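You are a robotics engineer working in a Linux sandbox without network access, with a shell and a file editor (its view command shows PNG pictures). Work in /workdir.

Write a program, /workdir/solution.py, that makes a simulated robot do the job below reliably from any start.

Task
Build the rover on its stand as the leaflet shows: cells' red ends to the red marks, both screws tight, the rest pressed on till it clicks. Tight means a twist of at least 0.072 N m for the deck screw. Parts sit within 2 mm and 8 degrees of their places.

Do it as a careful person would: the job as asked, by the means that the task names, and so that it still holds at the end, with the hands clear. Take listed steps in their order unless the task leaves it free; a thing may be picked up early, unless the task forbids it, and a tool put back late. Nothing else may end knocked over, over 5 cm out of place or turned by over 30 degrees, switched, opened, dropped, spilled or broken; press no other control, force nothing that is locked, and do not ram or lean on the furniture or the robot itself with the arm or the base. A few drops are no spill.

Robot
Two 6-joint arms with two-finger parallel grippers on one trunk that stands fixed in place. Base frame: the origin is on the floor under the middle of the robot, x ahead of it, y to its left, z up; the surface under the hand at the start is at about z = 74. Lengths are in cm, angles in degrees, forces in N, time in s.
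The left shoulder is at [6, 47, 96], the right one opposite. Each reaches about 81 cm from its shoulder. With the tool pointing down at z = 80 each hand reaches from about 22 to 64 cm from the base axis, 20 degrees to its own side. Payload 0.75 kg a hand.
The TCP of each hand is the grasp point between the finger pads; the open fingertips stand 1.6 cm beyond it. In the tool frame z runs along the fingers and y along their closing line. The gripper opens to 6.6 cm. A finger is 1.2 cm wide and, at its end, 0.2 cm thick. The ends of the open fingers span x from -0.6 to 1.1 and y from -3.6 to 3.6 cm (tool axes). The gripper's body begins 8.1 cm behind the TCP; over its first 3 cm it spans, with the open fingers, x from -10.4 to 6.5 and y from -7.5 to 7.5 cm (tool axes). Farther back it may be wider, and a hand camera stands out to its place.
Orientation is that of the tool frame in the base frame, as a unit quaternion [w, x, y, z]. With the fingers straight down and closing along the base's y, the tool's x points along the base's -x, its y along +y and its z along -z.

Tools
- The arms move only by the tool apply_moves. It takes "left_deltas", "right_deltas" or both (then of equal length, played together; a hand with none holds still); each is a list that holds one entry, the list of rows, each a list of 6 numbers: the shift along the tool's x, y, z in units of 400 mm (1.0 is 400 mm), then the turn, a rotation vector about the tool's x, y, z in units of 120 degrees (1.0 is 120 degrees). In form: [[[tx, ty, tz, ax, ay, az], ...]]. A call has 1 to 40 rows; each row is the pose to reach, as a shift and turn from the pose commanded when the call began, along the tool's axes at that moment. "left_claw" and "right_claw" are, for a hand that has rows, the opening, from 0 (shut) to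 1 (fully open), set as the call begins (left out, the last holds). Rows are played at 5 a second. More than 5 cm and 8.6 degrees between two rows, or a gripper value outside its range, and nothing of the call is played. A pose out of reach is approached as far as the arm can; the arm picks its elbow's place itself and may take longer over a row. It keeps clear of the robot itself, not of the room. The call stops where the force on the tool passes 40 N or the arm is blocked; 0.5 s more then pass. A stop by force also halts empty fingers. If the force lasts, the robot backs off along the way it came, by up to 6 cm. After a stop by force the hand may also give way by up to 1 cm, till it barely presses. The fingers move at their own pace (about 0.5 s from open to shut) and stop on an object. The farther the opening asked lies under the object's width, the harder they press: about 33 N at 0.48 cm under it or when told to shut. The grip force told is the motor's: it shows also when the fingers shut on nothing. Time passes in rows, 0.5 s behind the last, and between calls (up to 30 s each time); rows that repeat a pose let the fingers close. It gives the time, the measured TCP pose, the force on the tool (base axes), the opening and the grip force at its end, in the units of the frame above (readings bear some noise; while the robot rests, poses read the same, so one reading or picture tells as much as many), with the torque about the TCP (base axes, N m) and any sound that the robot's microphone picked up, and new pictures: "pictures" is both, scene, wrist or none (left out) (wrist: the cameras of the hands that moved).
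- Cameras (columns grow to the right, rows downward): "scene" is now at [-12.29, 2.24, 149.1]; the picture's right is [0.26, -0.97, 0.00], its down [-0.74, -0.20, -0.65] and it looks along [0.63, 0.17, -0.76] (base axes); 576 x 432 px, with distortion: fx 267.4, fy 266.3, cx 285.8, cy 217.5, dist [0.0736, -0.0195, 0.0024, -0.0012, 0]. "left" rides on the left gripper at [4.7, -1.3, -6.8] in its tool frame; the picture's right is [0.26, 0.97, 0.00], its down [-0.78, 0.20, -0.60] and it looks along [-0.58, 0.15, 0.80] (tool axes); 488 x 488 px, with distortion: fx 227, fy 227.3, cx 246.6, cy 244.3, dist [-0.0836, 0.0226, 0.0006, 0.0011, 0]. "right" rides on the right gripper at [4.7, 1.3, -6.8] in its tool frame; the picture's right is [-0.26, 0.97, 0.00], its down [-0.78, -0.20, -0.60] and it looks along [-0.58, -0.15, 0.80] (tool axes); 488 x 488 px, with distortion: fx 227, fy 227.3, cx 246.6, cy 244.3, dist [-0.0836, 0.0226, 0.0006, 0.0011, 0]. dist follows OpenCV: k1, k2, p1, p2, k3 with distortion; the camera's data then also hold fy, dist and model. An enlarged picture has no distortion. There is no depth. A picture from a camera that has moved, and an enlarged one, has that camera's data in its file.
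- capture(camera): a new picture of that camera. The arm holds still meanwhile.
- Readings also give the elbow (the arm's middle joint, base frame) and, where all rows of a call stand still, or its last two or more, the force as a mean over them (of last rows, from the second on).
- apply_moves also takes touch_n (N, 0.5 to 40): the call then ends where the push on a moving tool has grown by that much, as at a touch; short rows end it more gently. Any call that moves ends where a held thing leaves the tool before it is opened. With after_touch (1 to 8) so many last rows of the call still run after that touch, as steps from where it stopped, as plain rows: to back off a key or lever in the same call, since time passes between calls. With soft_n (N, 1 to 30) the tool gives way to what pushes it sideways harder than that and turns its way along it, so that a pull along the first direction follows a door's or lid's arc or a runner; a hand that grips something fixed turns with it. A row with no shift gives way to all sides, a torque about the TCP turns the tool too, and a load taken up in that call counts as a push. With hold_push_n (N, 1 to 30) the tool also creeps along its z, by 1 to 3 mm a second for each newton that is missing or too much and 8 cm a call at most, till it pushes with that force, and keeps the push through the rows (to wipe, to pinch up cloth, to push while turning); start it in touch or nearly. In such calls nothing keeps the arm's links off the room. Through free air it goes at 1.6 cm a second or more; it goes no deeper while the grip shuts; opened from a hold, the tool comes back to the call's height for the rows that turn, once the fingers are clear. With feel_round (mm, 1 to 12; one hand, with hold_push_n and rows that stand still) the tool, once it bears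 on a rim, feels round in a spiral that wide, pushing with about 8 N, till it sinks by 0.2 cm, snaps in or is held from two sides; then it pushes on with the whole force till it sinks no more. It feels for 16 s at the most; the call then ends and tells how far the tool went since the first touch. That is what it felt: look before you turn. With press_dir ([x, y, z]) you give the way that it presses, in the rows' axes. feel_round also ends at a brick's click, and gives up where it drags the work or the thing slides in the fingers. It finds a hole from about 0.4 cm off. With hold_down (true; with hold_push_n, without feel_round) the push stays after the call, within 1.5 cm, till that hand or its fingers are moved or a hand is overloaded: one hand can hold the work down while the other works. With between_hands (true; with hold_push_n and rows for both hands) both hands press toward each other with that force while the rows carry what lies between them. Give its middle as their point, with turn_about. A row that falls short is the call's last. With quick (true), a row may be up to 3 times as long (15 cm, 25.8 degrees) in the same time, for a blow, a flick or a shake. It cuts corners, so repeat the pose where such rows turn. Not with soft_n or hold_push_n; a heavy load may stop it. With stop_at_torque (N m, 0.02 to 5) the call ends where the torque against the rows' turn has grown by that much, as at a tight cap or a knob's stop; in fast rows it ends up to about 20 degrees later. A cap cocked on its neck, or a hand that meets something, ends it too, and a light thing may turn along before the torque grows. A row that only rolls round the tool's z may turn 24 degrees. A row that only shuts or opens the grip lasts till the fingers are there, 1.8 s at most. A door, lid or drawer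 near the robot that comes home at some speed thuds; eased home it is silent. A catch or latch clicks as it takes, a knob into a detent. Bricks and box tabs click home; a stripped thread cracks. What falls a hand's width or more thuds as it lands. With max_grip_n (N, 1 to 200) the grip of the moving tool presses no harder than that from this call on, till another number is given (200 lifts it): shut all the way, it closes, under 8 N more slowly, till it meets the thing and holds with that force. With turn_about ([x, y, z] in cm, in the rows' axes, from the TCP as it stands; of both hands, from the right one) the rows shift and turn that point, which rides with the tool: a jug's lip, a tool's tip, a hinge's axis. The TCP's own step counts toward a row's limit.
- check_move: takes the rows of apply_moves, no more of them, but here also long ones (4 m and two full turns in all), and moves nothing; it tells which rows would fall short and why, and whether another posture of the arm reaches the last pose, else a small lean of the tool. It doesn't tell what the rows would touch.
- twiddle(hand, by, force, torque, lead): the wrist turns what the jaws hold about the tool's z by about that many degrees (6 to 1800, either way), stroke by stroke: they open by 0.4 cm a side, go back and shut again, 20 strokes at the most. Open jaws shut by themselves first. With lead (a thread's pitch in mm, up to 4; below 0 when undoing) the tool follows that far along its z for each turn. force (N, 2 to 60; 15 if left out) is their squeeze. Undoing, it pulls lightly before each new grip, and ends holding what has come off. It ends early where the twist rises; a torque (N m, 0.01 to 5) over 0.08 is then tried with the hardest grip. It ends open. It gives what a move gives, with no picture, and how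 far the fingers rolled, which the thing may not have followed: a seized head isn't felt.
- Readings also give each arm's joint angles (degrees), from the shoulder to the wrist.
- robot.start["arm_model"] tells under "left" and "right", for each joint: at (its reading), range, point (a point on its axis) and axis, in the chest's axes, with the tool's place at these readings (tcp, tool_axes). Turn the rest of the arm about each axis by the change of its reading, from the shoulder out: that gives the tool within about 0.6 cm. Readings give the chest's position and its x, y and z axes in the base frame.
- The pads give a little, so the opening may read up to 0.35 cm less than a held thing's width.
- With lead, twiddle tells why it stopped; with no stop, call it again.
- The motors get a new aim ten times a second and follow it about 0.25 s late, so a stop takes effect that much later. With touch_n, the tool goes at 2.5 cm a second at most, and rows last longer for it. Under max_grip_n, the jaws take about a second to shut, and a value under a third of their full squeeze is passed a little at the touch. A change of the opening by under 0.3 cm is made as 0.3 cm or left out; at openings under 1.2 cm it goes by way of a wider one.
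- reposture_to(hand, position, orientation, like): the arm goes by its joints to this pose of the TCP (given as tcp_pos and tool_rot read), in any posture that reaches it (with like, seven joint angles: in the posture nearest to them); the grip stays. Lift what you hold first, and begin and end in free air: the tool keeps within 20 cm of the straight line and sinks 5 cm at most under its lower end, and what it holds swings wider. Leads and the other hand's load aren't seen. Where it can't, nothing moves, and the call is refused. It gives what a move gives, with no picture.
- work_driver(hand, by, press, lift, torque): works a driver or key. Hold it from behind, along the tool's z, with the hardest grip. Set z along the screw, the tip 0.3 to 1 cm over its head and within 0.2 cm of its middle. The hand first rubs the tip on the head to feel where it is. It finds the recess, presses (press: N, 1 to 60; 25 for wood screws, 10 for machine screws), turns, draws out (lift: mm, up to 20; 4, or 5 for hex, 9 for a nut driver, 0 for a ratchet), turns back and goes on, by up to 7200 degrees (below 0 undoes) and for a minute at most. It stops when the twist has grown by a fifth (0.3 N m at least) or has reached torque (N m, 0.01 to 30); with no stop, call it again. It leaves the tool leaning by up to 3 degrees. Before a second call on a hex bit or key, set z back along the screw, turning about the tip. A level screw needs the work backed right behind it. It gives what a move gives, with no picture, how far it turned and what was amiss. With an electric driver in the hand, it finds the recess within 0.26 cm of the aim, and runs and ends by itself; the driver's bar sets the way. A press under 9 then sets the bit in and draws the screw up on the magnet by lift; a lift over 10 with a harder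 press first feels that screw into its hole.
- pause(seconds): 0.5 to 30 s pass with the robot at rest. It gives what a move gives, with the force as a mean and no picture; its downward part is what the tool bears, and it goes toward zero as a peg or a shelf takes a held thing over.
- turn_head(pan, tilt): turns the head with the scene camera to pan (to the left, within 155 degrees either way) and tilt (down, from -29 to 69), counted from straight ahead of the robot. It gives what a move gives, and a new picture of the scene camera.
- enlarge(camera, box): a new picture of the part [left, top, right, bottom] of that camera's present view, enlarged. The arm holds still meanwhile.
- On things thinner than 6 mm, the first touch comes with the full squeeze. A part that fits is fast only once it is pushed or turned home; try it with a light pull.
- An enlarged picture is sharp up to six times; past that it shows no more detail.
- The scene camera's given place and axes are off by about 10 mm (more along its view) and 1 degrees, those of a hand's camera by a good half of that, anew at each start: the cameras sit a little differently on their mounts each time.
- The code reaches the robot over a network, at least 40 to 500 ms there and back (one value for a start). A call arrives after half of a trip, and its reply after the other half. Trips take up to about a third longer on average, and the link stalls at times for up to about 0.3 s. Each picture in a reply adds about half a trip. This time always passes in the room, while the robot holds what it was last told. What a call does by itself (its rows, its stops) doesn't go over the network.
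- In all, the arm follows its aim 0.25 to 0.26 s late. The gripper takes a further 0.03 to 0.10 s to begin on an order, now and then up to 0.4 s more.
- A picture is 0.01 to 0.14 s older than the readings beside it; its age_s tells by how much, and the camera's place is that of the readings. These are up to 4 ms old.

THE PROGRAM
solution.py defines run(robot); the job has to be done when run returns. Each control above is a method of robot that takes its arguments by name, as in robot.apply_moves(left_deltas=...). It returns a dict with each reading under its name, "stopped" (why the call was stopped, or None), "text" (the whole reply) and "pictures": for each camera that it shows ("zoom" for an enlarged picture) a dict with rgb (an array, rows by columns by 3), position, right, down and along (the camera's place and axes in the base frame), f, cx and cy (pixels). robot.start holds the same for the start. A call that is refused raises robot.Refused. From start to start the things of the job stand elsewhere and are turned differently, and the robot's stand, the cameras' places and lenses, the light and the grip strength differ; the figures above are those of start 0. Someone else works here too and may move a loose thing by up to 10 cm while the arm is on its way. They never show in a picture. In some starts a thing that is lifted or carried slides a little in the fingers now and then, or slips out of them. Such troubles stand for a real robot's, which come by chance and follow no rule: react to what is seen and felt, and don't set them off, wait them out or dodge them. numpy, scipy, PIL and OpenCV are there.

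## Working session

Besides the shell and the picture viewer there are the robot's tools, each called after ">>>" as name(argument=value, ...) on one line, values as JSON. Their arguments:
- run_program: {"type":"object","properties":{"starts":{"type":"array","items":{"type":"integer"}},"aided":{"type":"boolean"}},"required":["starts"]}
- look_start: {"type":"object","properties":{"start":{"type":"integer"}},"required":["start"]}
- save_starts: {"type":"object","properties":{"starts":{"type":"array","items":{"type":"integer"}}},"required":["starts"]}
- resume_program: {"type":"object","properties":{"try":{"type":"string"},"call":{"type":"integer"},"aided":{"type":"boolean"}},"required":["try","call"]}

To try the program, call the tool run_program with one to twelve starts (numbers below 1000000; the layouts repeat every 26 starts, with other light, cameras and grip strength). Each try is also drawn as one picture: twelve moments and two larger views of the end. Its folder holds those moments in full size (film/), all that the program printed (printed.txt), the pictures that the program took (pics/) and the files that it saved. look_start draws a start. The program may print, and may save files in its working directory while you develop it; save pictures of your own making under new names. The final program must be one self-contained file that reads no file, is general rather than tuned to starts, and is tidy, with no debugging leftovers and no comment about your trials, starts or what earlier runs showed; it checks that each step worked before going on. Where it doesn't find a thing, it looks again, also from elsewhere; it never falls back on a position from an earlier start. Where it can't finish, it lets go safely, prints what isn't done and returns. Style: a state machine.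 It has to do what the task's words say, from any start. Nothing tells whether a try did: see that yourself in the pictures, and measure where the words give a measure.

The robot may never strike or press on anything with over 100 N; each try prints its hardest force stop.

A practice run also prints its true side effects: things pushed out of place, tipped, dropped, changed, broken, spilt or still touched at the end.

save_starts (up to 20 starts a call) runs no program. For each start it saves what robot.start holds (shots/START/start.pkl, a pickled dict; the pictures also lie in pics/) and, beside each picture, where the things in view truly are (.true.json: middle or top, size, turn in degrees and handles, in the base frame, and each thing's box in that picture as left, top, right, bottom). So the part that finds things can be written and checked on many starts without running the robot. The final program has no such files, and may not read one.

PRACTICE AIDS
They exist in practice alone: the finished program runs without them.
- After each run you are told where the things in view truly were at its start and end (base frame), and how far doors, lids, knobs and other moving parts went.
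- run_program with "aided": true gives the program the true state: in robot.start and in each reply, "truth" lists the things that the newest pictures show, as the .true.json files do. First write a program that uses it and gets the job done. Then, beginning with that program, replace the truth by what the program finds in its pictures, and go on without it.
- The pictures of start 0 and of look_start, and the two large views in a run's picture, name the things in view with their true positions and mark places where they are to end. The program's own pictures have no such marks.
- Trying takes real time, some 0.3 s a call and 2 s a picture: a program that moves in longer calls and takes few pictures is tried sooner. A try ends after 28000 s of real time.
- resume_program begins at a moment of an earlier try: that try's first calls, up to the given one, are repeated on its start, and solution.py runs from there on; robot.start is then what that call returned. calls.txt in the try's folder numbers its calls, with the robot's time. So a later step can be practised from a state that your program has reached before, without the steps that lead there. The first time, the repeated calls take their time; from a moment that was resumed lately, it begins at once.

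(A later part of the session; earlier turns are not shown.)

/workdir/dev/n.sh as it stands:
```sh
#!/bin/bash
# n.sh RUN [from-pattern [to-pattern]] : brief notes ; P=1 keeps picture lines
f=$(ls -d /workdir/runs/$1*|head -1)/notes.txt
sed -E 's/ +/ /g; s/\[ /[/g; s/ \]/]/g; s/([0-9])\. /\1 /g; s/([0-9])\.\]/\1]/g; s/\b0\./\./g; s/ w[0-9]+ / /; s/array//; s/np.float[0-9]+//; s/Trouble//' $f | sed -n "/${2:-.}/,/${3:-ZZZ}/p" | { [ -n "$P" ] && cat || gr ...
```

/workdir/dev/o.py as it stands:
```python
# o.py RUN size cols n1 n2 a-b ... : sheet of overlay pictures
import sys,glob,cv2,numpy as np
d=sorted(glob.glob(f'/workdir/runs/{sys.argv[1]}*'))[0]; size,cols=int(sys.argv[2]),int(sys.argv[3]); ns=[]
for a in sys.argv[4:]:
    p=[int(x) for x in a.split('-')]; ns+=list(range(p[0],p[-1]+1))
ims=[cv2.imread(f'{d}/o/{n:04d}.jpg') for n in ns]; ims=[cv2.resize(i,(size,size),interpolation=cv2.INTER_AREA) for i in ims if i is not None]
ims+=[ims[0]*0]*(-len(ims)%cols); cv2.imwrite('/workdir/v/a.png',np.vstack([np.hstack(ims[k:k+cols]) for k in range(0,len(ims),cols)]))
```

```bash
cd /workdir && cat src/f_bench.py; P=1 dev/n.sh 038_start2 'insert t292' 'CK call 159' | cut -c1-1500
```

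```text
# ---------------------------------------------------------------- the bench

class Thing:
    def __init__(self, kind, t, shape=None, margin=0.0):
        self.kind, self.pose, self.shape, self.margin = kind, t, shape or SHAPES[kind], margin
        self.inspected, self.perched, self.vetted, self.shifts = False, False, False, 0

    @property
    def centre(self):
        return apply(self.pose, self.shape.centre)

    @property
    def points(self):
        return apply(self.pose, self.shape.hull)


class Spheres:
    """A shape that is made of spheres, to keep clear of."""

    def __init__(self, centres, radii):
        self.centres, self.radii = centres, radii
        self.points = np.vstack([centres - radii[:, None], centres + radii[:, None]])

    def distance(self, points):
        return (cdist(points, self.centres) - self.radii).min(1)


def obstacles(arm, joints, opening=None):
    """An arm and its load at some joints, as things for the other arm to keep clear of."""
    centres, radii = arm.spheres(joints, opening, False)
    load = [Thing(arm.load.kind, arm.tips(joints) @ arm.held(), margin=0.5)] if arm.load else []
    return [Thing("arm", np.eye(4), Spheres(centres, radii + 0.7))] + load


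def drawn(things):
    return [(thing.shape, thing.pose) for thing in things]


def gaps(things, centres, radii=0.0, most=3.0):
    """How far spheres (..., 3) are from the nearest of the things."""
    flat, radii = centres.reshape(-1, 3), np.broadcast_to(radii, centres.shape[:-1]).ravel()
    out = np.full(len(flat), most)
    for thing in things:
        points = apply(thing.pose, thing.shape.points)
        near = np.arange(len(flat))
        for axis, low, high in zip(range(3), points.min(0), points.max(0)):
            near = near[abs(flat[near, axis] - (low + high) / 2) - thing.margin < (high - low) / 2 + radii[near] + out[near]]
        if len(near):
            distances = thing.shape.distance(apply(inv(thing.pose), flat[near]))
            out[near] = np.minimum(out[near], distances - radii[near] - thing.margin)
    return out.reshape(centres.shape[:-1])


def sweep(hand, start, goal):
    """The joints on a way between two postures: straight for the tool if the arm can do that."""
    joints = np.linspace(start, goal, int(abs(goal - start) @ [0.6, 0.6, 0.4, 0.25, 0.25, 0.15]) + 3)
    tools = forward(hand, joints)
    tools[:, :3, 3] = np.linspace(tools[0, :3, 3], tools[-1, :3, 3], len(tools))
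    straight = inverse(hand, tools)
    least = min(0, joint_margin(start), joint_margin(goal)) - 0.01
    return straight if joint_margin(straight).min() > least and abs(np.diff(straight, axis=0)).max() < 6 else joints


GRIP_DOUBTS, SLID_DOUBTS = np.array([(0.15, 0.04, 0.15, 1.5, 4, 1.5), (0.6, 0.04, 0.6, 3, 18, 3)])
ASKEW = 1.5  # degrees


class Bench:
    """What is known about the things on the bench, and how the arms get round them."""

    def __init__(self, robot):
        self.robot, self.scene, self.eye = robot, Camera(robot, "scene"), None
        self.arms = [Arm(robot, hand) for hand in HANDS]
        self.fixtures = self.body()
        self.loose, self.fitted, self.built, self.outline, self.holder, self.driver = [], [], None, None, None, None
        self.random, self.calibrated, self.askew = np.random.default_rng(0), False, None

    @property
    def rover(self):
        return self.fitted[0].pose

    def body(self):
        """The robot's own trunk, where the arms' bases have turned out to be."""
        bases = [arm.base(arm.state) for arm in self.arms]
        return [Thing("platform", shift(*np.mean([base[:3, 3] for base in bases], 0)), margin=3.2)] + [
            Thing("turret", base @ shift(*SHOULDER[hand]), margin=2.2) for base, hand in zip(bases, HANDS)]

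    def other(self, arm):
        return self.arms[arm is self.arms[0]]

    def hiding(self, arm):
        """What of the arms may hide things from a hand's camera."""
        return arm.hiding() + ([] if self.other(arm).parked else self.other(arm).hiding())

    def things(self, without=()):
        return [thing for thing in self.fixtures + self.fitted + self.loose if thing not in without]

    def inside(self, places):
        """How far places lie within the part of the table on which the job is laid out."""
        return -(places[..., :2] @ self.outline[:, :2].T + self.outline[:, 2]).max(-1)

    @staticmethod
    def allowed(places):
        return (places[:, 0] > 17) & (places[:, 0] < 80) & (abs(places[:, 1]) < 70)

    def overview(self):
        """One large view of the bench, put together from enlarged pictures of the scene camera."""
        focal, centre, image = 1200.0, np.array([1020.0, 620.0]), np.zeros((1000, 2040, 3), np.float32)

        def spread_out(picture, slopes):
            source = np.float32(slopes * picture["f"] + [picture["cx"] - 0.5, picture["cy"] - 0.5])
            return cv2.remap(picture["rgb"], source, None, cv2.INTER_CUBIC, borderMode=cv2.BORDER_REPLICATE)

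        whole = self.scene.enlarged((np.array([(0, 0), (2040, 1000)]) - centre) / focal)
        for left, top in itertools.product(range(0, 2040, 510), range(0, 1000, 334)):
            tile = image[top:top + 334, left:left + 510]
            slopes = (np.dstack(np.meshgrid(*map(np.arange, tile.shape[1::-1]))) + [left, top] - centre) / focal
            picture = self.scene.enlarged(np.array([slopes[y, x] - 0.02 * np.array([2 * x + 1, 2 * y + 1])
                                                    for x in (0, -1) for y in (0, -1)]))
            tile[:] = spread_out(picture, slopes)
            tile *= np.median((spread_out(whole, slopes[::4, ::4]).sum(2) + 1.0) / (tile[::4, ::4].sum(2) + 1))
        view = View(image, focal, centre, camera_pose(picture) if self.eye is None else self.eye)
        (left, top), (right, bottom) = view.pixels([(62, 30, TABLE_TOP), (32, -15, TABLE_TOP)]).astype(int)
        middle = image[top:bottom, left:right]
        self.scene.tint = table_tint(middle)
        view.image = image * np.float32(balanced(middle, self.scene.tint).mean((0, 1)) / middle.mean((0, 1)))
        return view

    def best_of(self, view, kind, guess_lists, reach, spread, least):
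        fits = [locate(view, SHAPES[kind], guesses, reach, spread, drawn(self.things())) for guesses in guess_lists]
        best = max(filter(None, fits), key=lambda fit: fit.score, default=None)
        if not best or best.score < least:
            raise Trouble(f"the {kind} is not in sight")
        return best.pose

    def find_station(self, view):
        """Finds the chassis, levels the view by it, and finds the things that stay where they are."""
        del self.fixtures[3:], self.fitted[:]
        height = TABLE_TOP + PLATE_HEIGHT
        places = seeds(view, "teal", 9, height, drawn(self.things()), self.allowed, 4)
        seen = self.best_of(view, "chassis", [
            [shift(*place + (view.eye[:3, 3] - place) * nearer) @ spin(0, 0, yaw) for yaw in range(-110, -69, 5)
             for nearer in (-0.03, 0, 0.03)] for place in places], 5, (3, 3, 3, 1, 1, 3), 0.6)
        place = view.ground(view.pixels(seen[None, :3, 3]), height)[0]
        rover = shift(*place) @ spin(0, 0, rotvec(seen)[2])
        self.eye = view.eye = rover @ inv(seen) @ view.eye
        self.add_to_rover(Thing("chassis", rover))
        self.fixtures.append(Thing("stand", rover))
        self.fixtures.append(Thing("leaflet", self.best_of(view, "leaflet", [
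            [rover @ shift(x, y, -PLATE_HEIGHT) @ spin(0, 0, yaw) for yaw in range(-28, 29, 4)]
            for x in (-9, 0, 9) for y in (19, 28)], 7, (3, 3, 0.3, 0.5, 0.5, 3), 0.1)))
        places = seeds(view, "red", 7, TABLE_TOP + 18, drawn(self.things()), lambda p: p[:, 0] < 80, 3)
        holder = self.best_of(view, "driver in holder", [yawed("holder", [np.eye(4)], place, 8) for place in places],
                              4, (3, 3, 0.3, 0.5, 0.5, 10), 0.5)
        self.holder, self.driver = Thing("holder", holder), Thing("driver", holder @ IN_HOLDER)
        self.fixtures += [self.holder, self.driver]

    def candidates(self, view, kind, count, rests, least, hiding=()):
        """Up to so many parts of a kind that a view shows and that are not known yet, the likeliest first."""
        small = kind == "screw"
        solid_things = [thing for thing in self.things() if thing.kind != "lump" or small]
        fits, found = [], []

        def allowed(places):
            return self.allowed(places) & (gaps(solid_things, places) > (0.9 if small else -9))

        for fit in search(view, kind, rests, drawn(self.things()) + list(hiding), allowed, count + 14):
            part = Thing(kind, laid(kind, fit.pose))
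            seen = view.pixels(apply(fit.pose, part.shape.centre[None]))
            part.pose[:3, 3] += view.ground(seen, part.centre[2])[0] - part.centre
            if fit.score > least and gaps(solid_things, part.points).min() > (0.5 if small else -0.5):
                fits.append((fit.score, part))
                found = []
                for score, other in sorted(fits, key=lambda pair: -pair[0]):
                    if all(norm(other.centre - rival.centre) > 1 for _, rival in found):
                        found.append((score, other))
                if not small and sum(score > 0.8 for score, _ in found) >= count:
                    break
        return [part for _, part in found[:count]]

    def perched_candidates(self, view, kind, hiding):
        """Parts of a kind that a view shows lying anyhow, on the table or on other things, the likeliest first."""
        shape, things, eye = SHAPES[kind], self.things(), view.eye[:3, 3]
        others, found, leaflet = drawn(things) + hiding, [], [thing for thing in things if thing.kind == "leaflet"]
        flat = np.array(yawed(kind, RESTS[kind], (0, 0), 5))[:, :3, :3]
        tipped = Rotation.from_rotvec(self.random.normal(0, 0.25, (400, 3))).as_matrix() @ self.random.choice(flat, 400)
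        turns = np.vstack([tipped, Rotation.random(300, self.random).as_matrix()])
        outlines = (shape.hull - shape.centre) @ np.swapaxes(turns, 1, 2)
        for place in seeds(view, LOOKS[kind][0], patch_size(shape), TABLE_TOP, others, self.allowed, 3, True):
            centres = place + np.arange(0, 14, 0.3)[:, None] * unit(eye - place)
            points = centres[:, None, None] + outlines[:, ::2]
            sunk = np.minimum(gaps(things, points, most=0.1), points[..., 2] - TABLE_TOP).min(2) < -0.15
            lowest = np.minimum(len(centres) - sunk[::-1].argmax(0), len(centres) - 1) * sunk.any(0)
            guesses = [pose(rot, centres[k] - rot @ shape.centre) for rot, k in zip(turns, lowest)]
            fit = locate(view, shape, guesses, 0.3 + 0.6 * shape.radius, (2, 2, 1, 15, 15, 15), others, 12)
            if fit and fit.score > 0.5 and fit.share > 0.3 and gaps(leaflet, apply(fit.pose, shape.centre)) > 1.5:
                found.append((fit.score, Thing(kind, fit.pose)))
                found[-1][1].perched = True
        return [part for _, part in sorted(found, key=lambda pair: -pair[0])]

    def missing(self, kind):
        return KIT[kind] - sum(thing.kind == kind for thing in self.things() + [arm.load for arm in self.arms if arm.load])

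    def survey(self, view):
        """Finds the loose parts afresh."""
        self.loose = []
        self.fixtures = [thing for thing in self.fixtures if thing.kind != "lump"]
        for rests, least in ((USUAL_RESTS, 0.6), (RESTS, 0.52)):
            for kind in KIT:
                if kind == "bumper" and rests is USUAL_RESTS:
                    self.fixtures += [Thing("lump", np.eye(4), shape, -0.2)
                                      for shape in lumps(view, drawn(self.things()), self.allowed)]
                if self.missing(kind) > 0:
                    self.loose += self.candidates(view, kind, self.missing(kind), rests[kind], least)
        if self.outline is None:
            self.outline = ConvexHull(np.vstack([thing.points[:, :2] for thing in self.things()[3:]])).equations

    def room(self, arm, joints, opening=None, without=()):
        """The least distance of an arm, at joints (..., 6), from the table, the things and the other arm."""
        other, (centres, radii) = self.other(arm), arm.spheres(joints, opening)
        things = self.things(without) + ([] if other.parked else obstacles(other, other.joints))
        return np.minimum(gaps(things, centres, radii), centres[..., 2] - radii - TABLE_TOP).min(-1)

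    def route(self, arm, goal, opening=None):
        """Paths that lead an arm to a posture, clear of everything; a load is kept low and over the table."""
        ends = np.array([arm.joints, goal])
        end_room, end_places = self.room(arm, ends, opening), arm.tips(ends)[:, :3, 3]

        def spare(joints, wanted):
            away = np.linalg.norm(arm.tips(joints)[:, None, :3, 3] - end_places, axis=2)
            return self.room(arm, joints, opening) - np.minimum(wanted, (end_room - 0.15 + 0.15 * away).min(1))

        lifted = [arm.solve(shift(0, 0, up) @ tips) for tips in arm.tips(ends) for up in (2, 5, 10)]
        leaning = [q - (0, lean, 0, 0, 0, 0) for q in np.linspace(*ends, 5) for lean in (3, 7, 13, 21, 32)]
        stray = ends[0] + self.random.random((60, 6)) * (goal - ends[0]) + self.random.normal(
            (0, -12, 0, 0, 0, 0), (10, 12, 15, 25, 20, 25), (60, 6))
        ways = np.vstack([lifted, leaning, stray])
        ways = ways[joint_margin(ways) > 2]
        for wanted in (2.0, 1.0, 0.3):
            nodes = np.vstack([ends, ways[spare(ways, wanted) > 0]])
            places = arm.tips(nodes)[:, :3, 3]
            costs = np.linalg.norm(places[:, None] - places, axis=2) + 0.1 * abs(nodes[:, None] - nodes).sum(2) + 2
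            if arm.load:
                costs[:, 2:] += np.maximum(places[2:, 2] - end_places[:, 2].max(), 0) + 20 * (self.inside(places[2:]) < 0)
            queue, reached = [(0.0, 0.0, [0])], {}
            for _ in range(400):
                while queue and queue[0][2][-1] in reached:
                    heapq.heappop(queue)
                if not queue:
                    break
                _, spent, trail = heapq.heappop(queue)
                last = trail[-1]
                path = sweep(arm.hand, nodes[trail[-2]], nodes[last]) if last else None
                if last and spare(path, wanted).min() < 0:
                    continue
                reached[last] = path
                if last == 1:
                    return [reached[k] for k in trail[1:]]
                for k in set(range(len(nodes))) - set(reached):
                    heapq.heappush(queue, (spent + costs[last, k] + costs[k, 1], spent + costs[last, k], trail + [k]))
        raise Trouble(f"there is no free way for the {arm.hand} arm")

    def go(self, arm, joints, opening=None):
        widest = arm.opening if opening is None else max(opening, arm.opening)
        paths = self.route(arm, joints, widest)
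        arm.parked = False
        arm.follow(paths, opening=opening)

    def park(self, arm):
        """Takes an arm out of the way and out of the scene camera's sight."""
        rest = inverse(arm.hand, shift(32, SHOULDER[arm.hand][1] * 50 / 47, 112) @ spin(0, 180, 0))
        if not arm.parked:
            arm.follow(self.route(arm, rest) if self.fitted else [sweep(arm.hand, arm.joints, rest)])
        if not arm.in_step:
            arm.renew_aim()
        arm.parked = True

    def viewpoints(self, arm, point, distances, tilts=(0, 20, 40, 55)):
        """Free postures in which the fingers point at a place from some way off."""
        turns = [spin(0, 0, way) @ spin(0, 180 - tilt, 0) @ spin(0, 0, roll) for tilt in tilts
                 for way in range(0, 360 if tilt else 1, 30) for roll in range(0, 360, 30)]
        joints = arm.solve(np.array([shift(*point) @ t @ shift(0, 0, -d) for t in turns for d in distances]))
        joints = joints[(joint_margin(joints) > 8) & (joints[:, 2] > 30)]
        return joints[self.room(arm, joints) > 2.5]

    def go_and_face(self, arm, point, distances, like=None):
        """Brings a hand's camera to bear on a point, in a posture like a given one."""
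        joints = self.viewpoints(arm, point, distances)
        if not len(joints):
            raise Trouble(f"the {arm.hand} arm can't get a view")
        like = arm.joints if like is None else like
        self.go(arm, joints[(np.linalg.norm(joints - like, axis=1) + 100 * arm.tips(joints)[:, 2, 2]).argmin()])

    def see_fingers(self, arm):
        """Learns how a hand's camera sits from where it shows the fingertips."""
        (shape, tips), eye = arm.fingers()[0], arm.eye()

        def predict(state):
            return eye @ inv(arm.lens(state))

        view = arm.camera.look(eye, apply(tips, shape.points), 0.8)
        fit = locate(view, shape, [tips], 1.0, arm.spread(predict, shape.centre) + np.diag([0.01] * 3 + [0.1] * 3),
                     arm.fingers()[1:])
        if fit and fit.score > 0.6:
            arm.learn(predict, fit.pose, fit.information, shape.centre, (0.03, 0.5))

    def see(self, arm, shape, predict, points, hiding, least, view=None, vet=None):
        """Finds a shape whose pose depends on what is known of an arm, and learns from it. Gives the fit, or None."""
        expected, size = predict(arm.state), 0.8 if shape is SHAPES["bit"] else shape.radius
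        spread = 2 * arm.spread(predict, shape.centre) + np.diag([0.03] * 3 + [0.3] * 3)
        reach = min(2 * np.sqrt(np.trace(spread[:3, :3])), 5)
        view = view or arm.camera.look(arm.eye(), points, min(reach, 3))
        fit = None
        for count, tries in ((6, 3), (24, 8)):
            steps = [np.zeros(6), *self.random.multivariate_normal(np.zeros(6), spread, count)]
            found = locate(view, shape, [nudged(expected, apply(expected, shape.centre), step) for step in steps],
                           reach, spread, hiding, tries, True)
            fit = max(filter(None, (fit, found)), key=lambda some: some.score, default=None)
            if fit and fit.score > (0.68 if shape is self.built else 0.78):
                break
        if vet:
            vet(view, fit)
        if not fit or fit.score < least:
            return None
        sight = np.r_[apply(fit.pose, shape.centre) - view.eye[:3, 3], 0, 0, 0] * 0.025 / size
        noise = np.linalg.inv(fit.information + 1e-4 * np.eye(6)) + np.outer(sight, sight)
        arm.learn(predict, fit.pose, np.linalg.inv(noise), shape.centre, (0.012, 0.08 + 2.5 / size ** 2))
        return fit

    def see_rover(self, arm, view=None):
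        """Learns where an arm is from a view of the rover, unless that turns out to sit askew."""
        eye, rover, hiding = arm.eye(), self.rover, self.hiding(arm) + drawn(self.loose)

        def vet(view, fit):
            if self.calibrated and not (fit and fit.score > 0.56 and angle_between(fit.pose[:3, 2], EZ) < ASKEW):
                guesses = [rover @ spin(x, y, 0) for x, y in itertools.product((0, -3, 3), repeat=2)]
                fit = locate(view, self.built, guesses, 0.8, (0.3, 0.3, 0.4, 4, 4, 1.5), hiding, 4, True)
                if fit and fit.score > 0.6 and fit.share > 0.2 and angle_between(fit.pose[:3, 2], EZ) > ASKEW:
                    self.askew = fit.pose
                    raise Trouble("the rover sits askew on its stand")

        return self.see(arm, self.built, lambda state: eye @ inv(arm.eye(state)) @ rover, apply(rover, self.built.hull),
                        hiding, 0.56, view, vet)

    def see_load(self, arm, view=None, doubts=GRIP_DOUBTS):
        """Learns how the load sits in the fingers."""
        eye, shape = arm.eye(), arm.load.shape
        arm.carry(arm.load, arm.held(), doubts)
        return self.see(arm, shape, lambda state: eye @ inv(arm.lens(state)) @ arm.held(state),
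                        apply(arm.tips() @ arm.held(), shape.hull), arm.fingers() + drawn(self.things()), 0.42, view)

    def see_bit(self, arm):
        """Learns where the tip of the driver is in the fingers."""
        eye, driver = arm.eye(), arm.tips() @ arm.held()
        return self.see(arm, SHAPES["bit"], lambda state: eye @ inv(arm.lens(state)) @ arm.held(state),
                        apply(driver, SHAPES["bit"].hull), arm.fingers() + [(SHAPES["handle"], driver)], 0.7)

    def watch_bit(self, arm, view):
        """Learns where the tip of the driver is from a view of the other hand's camera."""
        hiding = self.other(arm).fingers() + [(SHAPES["handle"], arm.tips() @ arm.held())] + drawn(self.things())
        return self.see(arm, SHAPES["bit"], lambda state: arm.tips(None, state) @ arm.held(state), None, hiding, 0.72, view)

    def see_part(self, arm, part, reach):
        """Finds a loose part anew within a reach of where it was; a wide reach allows for any turn. True if it is there."""
        eye, shape, kind = arm.eye(), part.shape, part.kind
        view = arm.camera.look(eye, part.points, reach + 0.4)
        guesses, slope = [part.pose], 10 if part.perched else 6 if kind in PROPPED else 1.5
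        if reach > 1 and not part.perched and part in self.loose:
            guesses += yawed(kind, RESTS[kind], part.centre, 10 if shape.radius > 4 else 15)
        fit = locate(view, shape, guesses, reach, (reach, reach, 0.3 + 0.4 * part.perched, slope, slope, 10),
                     arm.hiding() + drawn(self.things([part])), 6)
        if not fit or fit.score < (0.55 if kind == "screw" else 0.48) or fit.share < 0.25:
            return False
        seen, rest = inv(eye) @ fit.pose, laid(kind, fit.pose)
        part.perched &= path_lengths(np.array([rest, fit.pose]), 0.4, 8)[0] > 1
        if part.perched or kind in PROPPED:
            part.pose = fit.pose
        else:
            doubt = np.diag(np.square([30, 30, 1.0 if kind == "screw" else 0.08, 1.5, 1.5, 90]))
            doubt += np.linalg.inv(fit.information + 1e-4 * np.eye(6))
            arm.learn(lambda state: eye @ inv(arm.eye(state)) @ rest, fit.pose, np.linalg.inv(doubt), shape.centre)
            part.pose = laid(kind, arm.eye() @ seen)
            ray = apply(arm.eye() @ seen, shape.centre) - arm.eye()[:3, 3]
            part.pose[:3, 3] += arm.eye()[:3, 3] + ray * (part.centre[2] - arm.eye()[2, 3]) / ray[2] - part.centre
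        part.inspected = True
        return True

    def add_to_rover(self, part):
        self.fitted.append(part)
        self.built = Shape([piece for thing in self.fitted if thing.kind != "screw"
                            for piece in moved(inv(self.rover) @ thing.pose, SOLIDS[thing.kind])])
insert t292 motor; #51 built .11 sh0.41 [-.44 .37 .19 -.3 -.13 1.09] n7 r0.7 .4s; #52 built .15 sh0.42 [-.3 -.5 .2 -.24 .61 1.43] n25 r0.7 1.0s; #53 built .17 sh0.41 [-.03 0 -.12 -2.87 -1.79 .12] n9 r0.8 .6s; #54 built .06 sh0.41 [-.05 -.03 -.1 .24 -1.75 -.22] n7 r0.7 .4s; #55 built .11 sh0.42 [.19 -.35 -.24 -.14 .01 -.06] n25 r0.7 1.0s; #56 built .13 sh0.42 [-.09 -.32 -.06 -.92 -3.27 -.12] n9 r0.8 .6s; !! ("the rover can't be made out"); #57 motor .77 sh0.88 [-0 -0 0 -.19 .02 .01] n7 r0.9 .2s; #58 motor .77 sh0.88 [-0 -0 0 -.18 .03 .01] n25 r0.9 .3s; #59 motor .78 sh0.88 [0 -0 0 -.02 0 0] n7 r0.9 .2s;insert t300 motor; #60 built .17 sh0.42 [.17 -.51 -.33 .01 -.08 1.29] n7 r0.8 .5s; #61 built .15 sh0.42 [-.08 -.3 .04 .35 -.98 .09] n25 r0.8 1.2s; #62 built .20 sh0.40 [-.05 -.06 -.08 -1.48 -1.04 .03] n9 r0.8 .6s; #63 built .12 sh0.42 [-.05 -.14 -.05 -.26 -1.09 -1.02] n7 r0.8 .9s; #64 built .13 sh0.42 [-.45 -.11 .16 .16 -.54 .24] n25 r0.8 1.8s; #65 built .13 sh0.42 [.02 -.1 -.03 -2.36 -2.05 .75] n9 r0.8 1.3s; !! ("the rover can't be made out"); #66 motor .82 sh1.00 [.06 -.06 -.09 .08 -.24 -.19] n73 r1.5 .5s;CK159;
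```

```bash
cd /workdir && python3 dev/o.py 038_start2 420 3 51-53 && P=1 dev/n.sh 038_start2 'calibrate t10' 'pick t132' | cut -c1-2500; grep -n "" runs/038_start2/notes.txt | sed -n '/pick t258/,/insert t292/p' | cut -c1-120
```

```text
calibrate t10 motor; #1 fingers .88 sh0.71 [-.1 -0 .16 .1 -.37 -.71] n1 r1.0 .0s; #2 fingers .88 sh0.62 [.01 -.01 -.02 .2 -.28 -.2] n1 r1.0 .0s; #3 fingers .88 sh0.59 [-.01 -.01 0 .21 -.26 .04] n1 r1.0 .0s; #4 built .79 sh1.00 [-.55 -1 .61 -4.82 3.86 1.22] n7 r5.0 .3s; #5 built .84 sh1.00 [.08 -.09 .09 -.19 -.11 .07] n7 r1.1 .3s; #6 built .87 sh0.93 [-.05 -.04 -.03 -.2 .03 -.12] n7 r0.7 .5s; #7 built .79 sh1.00 [.3 -.17 .26 -0 -.13 -.3] n7 r0.8 .3s; #8 built .81 sh1.00 [-.09 -.03 -.02 -.31 .28 -.16] n7 r0.6 .6s; #9 built .84 sh0.93 [-.09 -.01 .16 -.22 .1 -.17] n7 r0.7 .3s; #10 motor .80 sh1.00 [-.04 -.04 -.02 -.21 -.12 .09] n73 r2.5 .2s; #11 wheel .84 sh0.91 [-.44 -.18 .36 .11 -1.91 -.2] n51 r2.5 .3s; #12 controller .81 sh1.00 [.04 .01 -.15 -.19 .44 -.14] n97 r2.5 .2s; #13 cell .91 sh1.00 [-.07 .03 -.25 -.81 .5 .8] n25 r2.5 .1s; #14 bumper .87 sh0.79 [.11 .06 .12 .25 -.29 .27] n145 r2.5 .2s; #15 shield .79 sh1.00 [-.01 .03 .03 .13 1.09 .16] n73 r2.5 .2s; #16 antenna .92 sh0.36 [.07 -.01 .11 .12 .45 1.82] n26 r2.5 .1s; #17 cell .84 sh1.00 [-.11 .08 -.15 -1.43 -.29 -.32] n25 r2.5 .1s; #18 clip .92 sh1.00 [-.05 0 -.01 -.22 .13 1.12] n97 r2.5 .1s; #19 red dome .73 sh1.00 [-.2 .03 -.71 2.56 1.34 -178] n26 r2.5 .1s; #20 sonar .89 sh1.00 [.03 -.04 -.13 -2.3 -.74 .25] n73 r2.5 .2s; #21 clip .90 sh1.00 [-.08 -.04 .03 .14 .19 .39] n97 r2.5 .2s; #22 fingers .89 sh0.70 [-.16 -.03 .16 .34 .42 -.12] n1 r1.0 .0s; #23 fingers .89 sh0.55 [-0 0 -.01 .03 .14 -.12] n1 r1.0 .0s; #24 fingers .90 sh0.52 [.01 .01 -.01 -.17 .14 -.38] n1 r1.0 .0s; #25 built .83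 sh1.00 [.33 -.79 -.54 -1.33 1.24 -4.06] n7 r5.0 .3s; #26 built .85 sh0.99 [.08 -.07 .02 -.26 -.5 -.19] n7 r0.8 .4s; #27 built .88 sh0.92 [.01 .02 .06 .04 -.04 -.04] n7 r0.9 .3s; #28 built .87 sh1.00 [.05 -.01 .02 -0 -.03 -0] n7 r0.7 .2s; #29 built .86 sh0.98 [.07 -.02 -.01 .13 .11 .03] n7 r0.7 .2s; #30 built .86 sh1.00 [-.01 -.02 -.05 .01 .03 0] n7 r0.7 .5s; #31 deck .91 sh0.81 [-0 .02 -.01 .2 .16 .11] n73 r2.5 .3s; #32 motor .81 sh1.00 [.02 .07 -.05 -.24 .19 .16] n73 r2.5 .2s; #33 wheel .67 sh0.93 [-.57 -.13 .71 .35 -1.72 1.43] n51 r2.5 .2s; #34 screw .87 sh1.00 [.19 .04 -.21 -1.58 1.1 -3.59] n27 r2.5 .3s; #35 screw .80 sh1.00 [.11 .05 -.29 1.38 -1.4 3.47] n27 r2.5 .6s; #36 green dome .75 sh1.00 [.37 .5 -.57 0 .99 -1.85] n26 r2.5 .3s;CK87;
pick t132 motor left cost 14.2 direct False clip tilt 32>32 wNone at [60 1 75];
64:pick t258 w172 motor right cost 2.1 direct True motor tilt 30>30 w1.87 at [43. -8. 75.]
65:   #46 motor 0.85 sh1.00 [ 0.08 -0.01 -0.05 -0.07 -0.04 -0.02] n1 r0.8 0.0s
66:   #47 motor 0.84 sh1.00 [-0.01 -0.01 -0.02 -0.11  0.11 -0.03] n1 r0.8 0.1s
67:carry t288 w180 motor
68:   #48 motor 0.79 sh0.91 [ 0.04  0.04 -0.03  1.72  0.36 -0.01] n7 r0.9 0.1s
69:   #49 motor 0.74 sh0.87 [ 0.01 -0.01  0.01 -1.55  0.2   0.11] n7 r0.9 0.1s
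70:   #50 motor 0.75 sh0.88 [ 0.01 -0.01  0.01 -1.53  0.2   0.11] n25 r0.9 0.3s
71:insert t292 w183 motor
```

View /workdir/v/a.png

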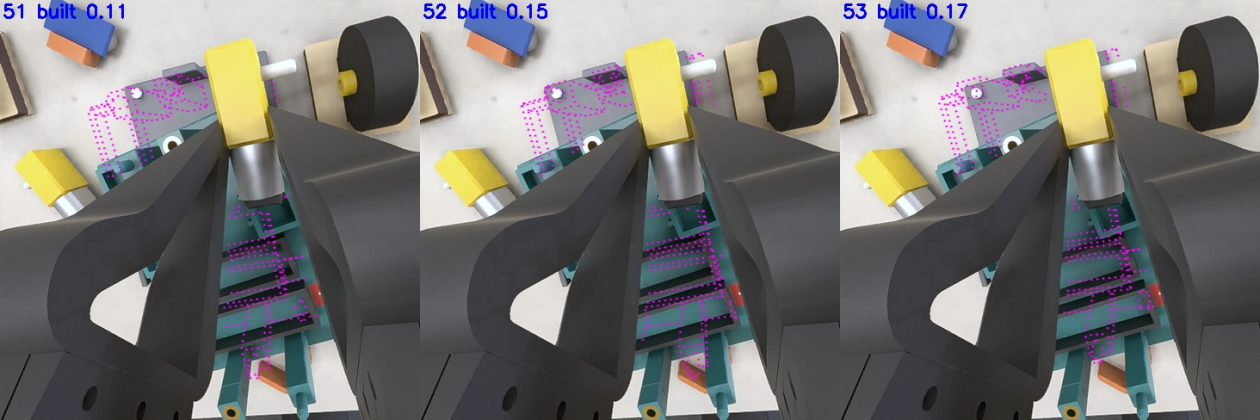

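```bash
cd /workdir && P=1 dev/n.sh 038_start2 'pick t132' 'pick t258' | cut -c1-900; python3 dev/o.py 038_start2 400 4 37-44; sed -n 86,118p runs/038_start2/calls.txt | cut -c1-150
```

```text
pick t132 motor left cost 14.2 direct False clip tilt 32>32 wNone at [60 1 75]; #37 clip .93 sh1.00 [.07 -.01 -.01 -.04 .01 .13] n1 r0.8 .1s; #38 clip .90 sh1.00 [0 -.01 .01 -.13 .16 -.04] n1 r0.8 .1s; !! ("the grip on the clip is .0 cm wide, which doesn't fit");CK100; #39 clip .94 sh1.00 [-.02 -.06 .06 -.04 .14 -.14] n97 r2.5 .2s;
pick t175 motor left cost 12.6 direct False clip tilt 35>35 wNone at [60 1 75]; #40 clip .96 sh0.46 [.03 .12 .06 .32 .09 .53] n1 r0.8 .0s; #41 clip .94 sh0.32 [-.26 .1 .18 1.01 -.18 .84] n1 r0.8 .1s; !! ("the grip on the clip is .0 cm wide, which doesn't fit");CK115; #42 clip .90 sh0.93 [.02 -.02 -.02 .07 -.11 -1.03] n97 r2.5 .2s;
pick t217 motor left cost 15.1 direct False clip tilt 36>36 wNone at [60 1 75]; #43 clip .92 sh0.60 [-.09 -0 .06 .19 .15 .14] n1 r0.8 .1s; #44 clip .89 sh0.54 [.13 -.07 -.06 .63 -.11 .46] n1 r0.8 .1s; #45 clip .89 sh1.00 [-.8 0 -.02 -.07 .06 42.65] n97 r1.5 .2s;CK132;
pick t258 motor right cost 2.1 motor tilt 30>30 w1.87 at [43 -8 75];
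86 132.2 s apply_moves
87 132.3 s enlarge
88 149.1 s apply_moves
89 157.1 s apply_moves
90 157.2 s enlarge
91 159.5 s apply_moves
92 159.6 s enlarge
93 161.9 s apply_moves
94 163.5 s apply_moves
95 165.2 s apply_moves
96 166.8 s apply_moves
97 168.6 s apply_moves
98 169.4 s reposture_to
99 170.4 s apply_moves
100 172.8 s apply_moves
101 175.3 s apply_moves
102 175.4 s enlarge
103 194.1 s apply_moves
104 194.2 s enlarge
105 196.5 s apply_moves
106 196.6 s enlarge
107 199.1 s apply_moves
108 201.4 s apply_moves
109 203.8 s apply_moves
110 206.1 s apply_moves
111 208.3 s apply_moves
112 210.1 s apply_moves
113 210.9 s reposture_to
114 211.9 s apply_moves
115 214.3 s apply_moves
116 217.2 s apply_moves
117 217.2 s enlarge
118 231.0 s apply_moves
```

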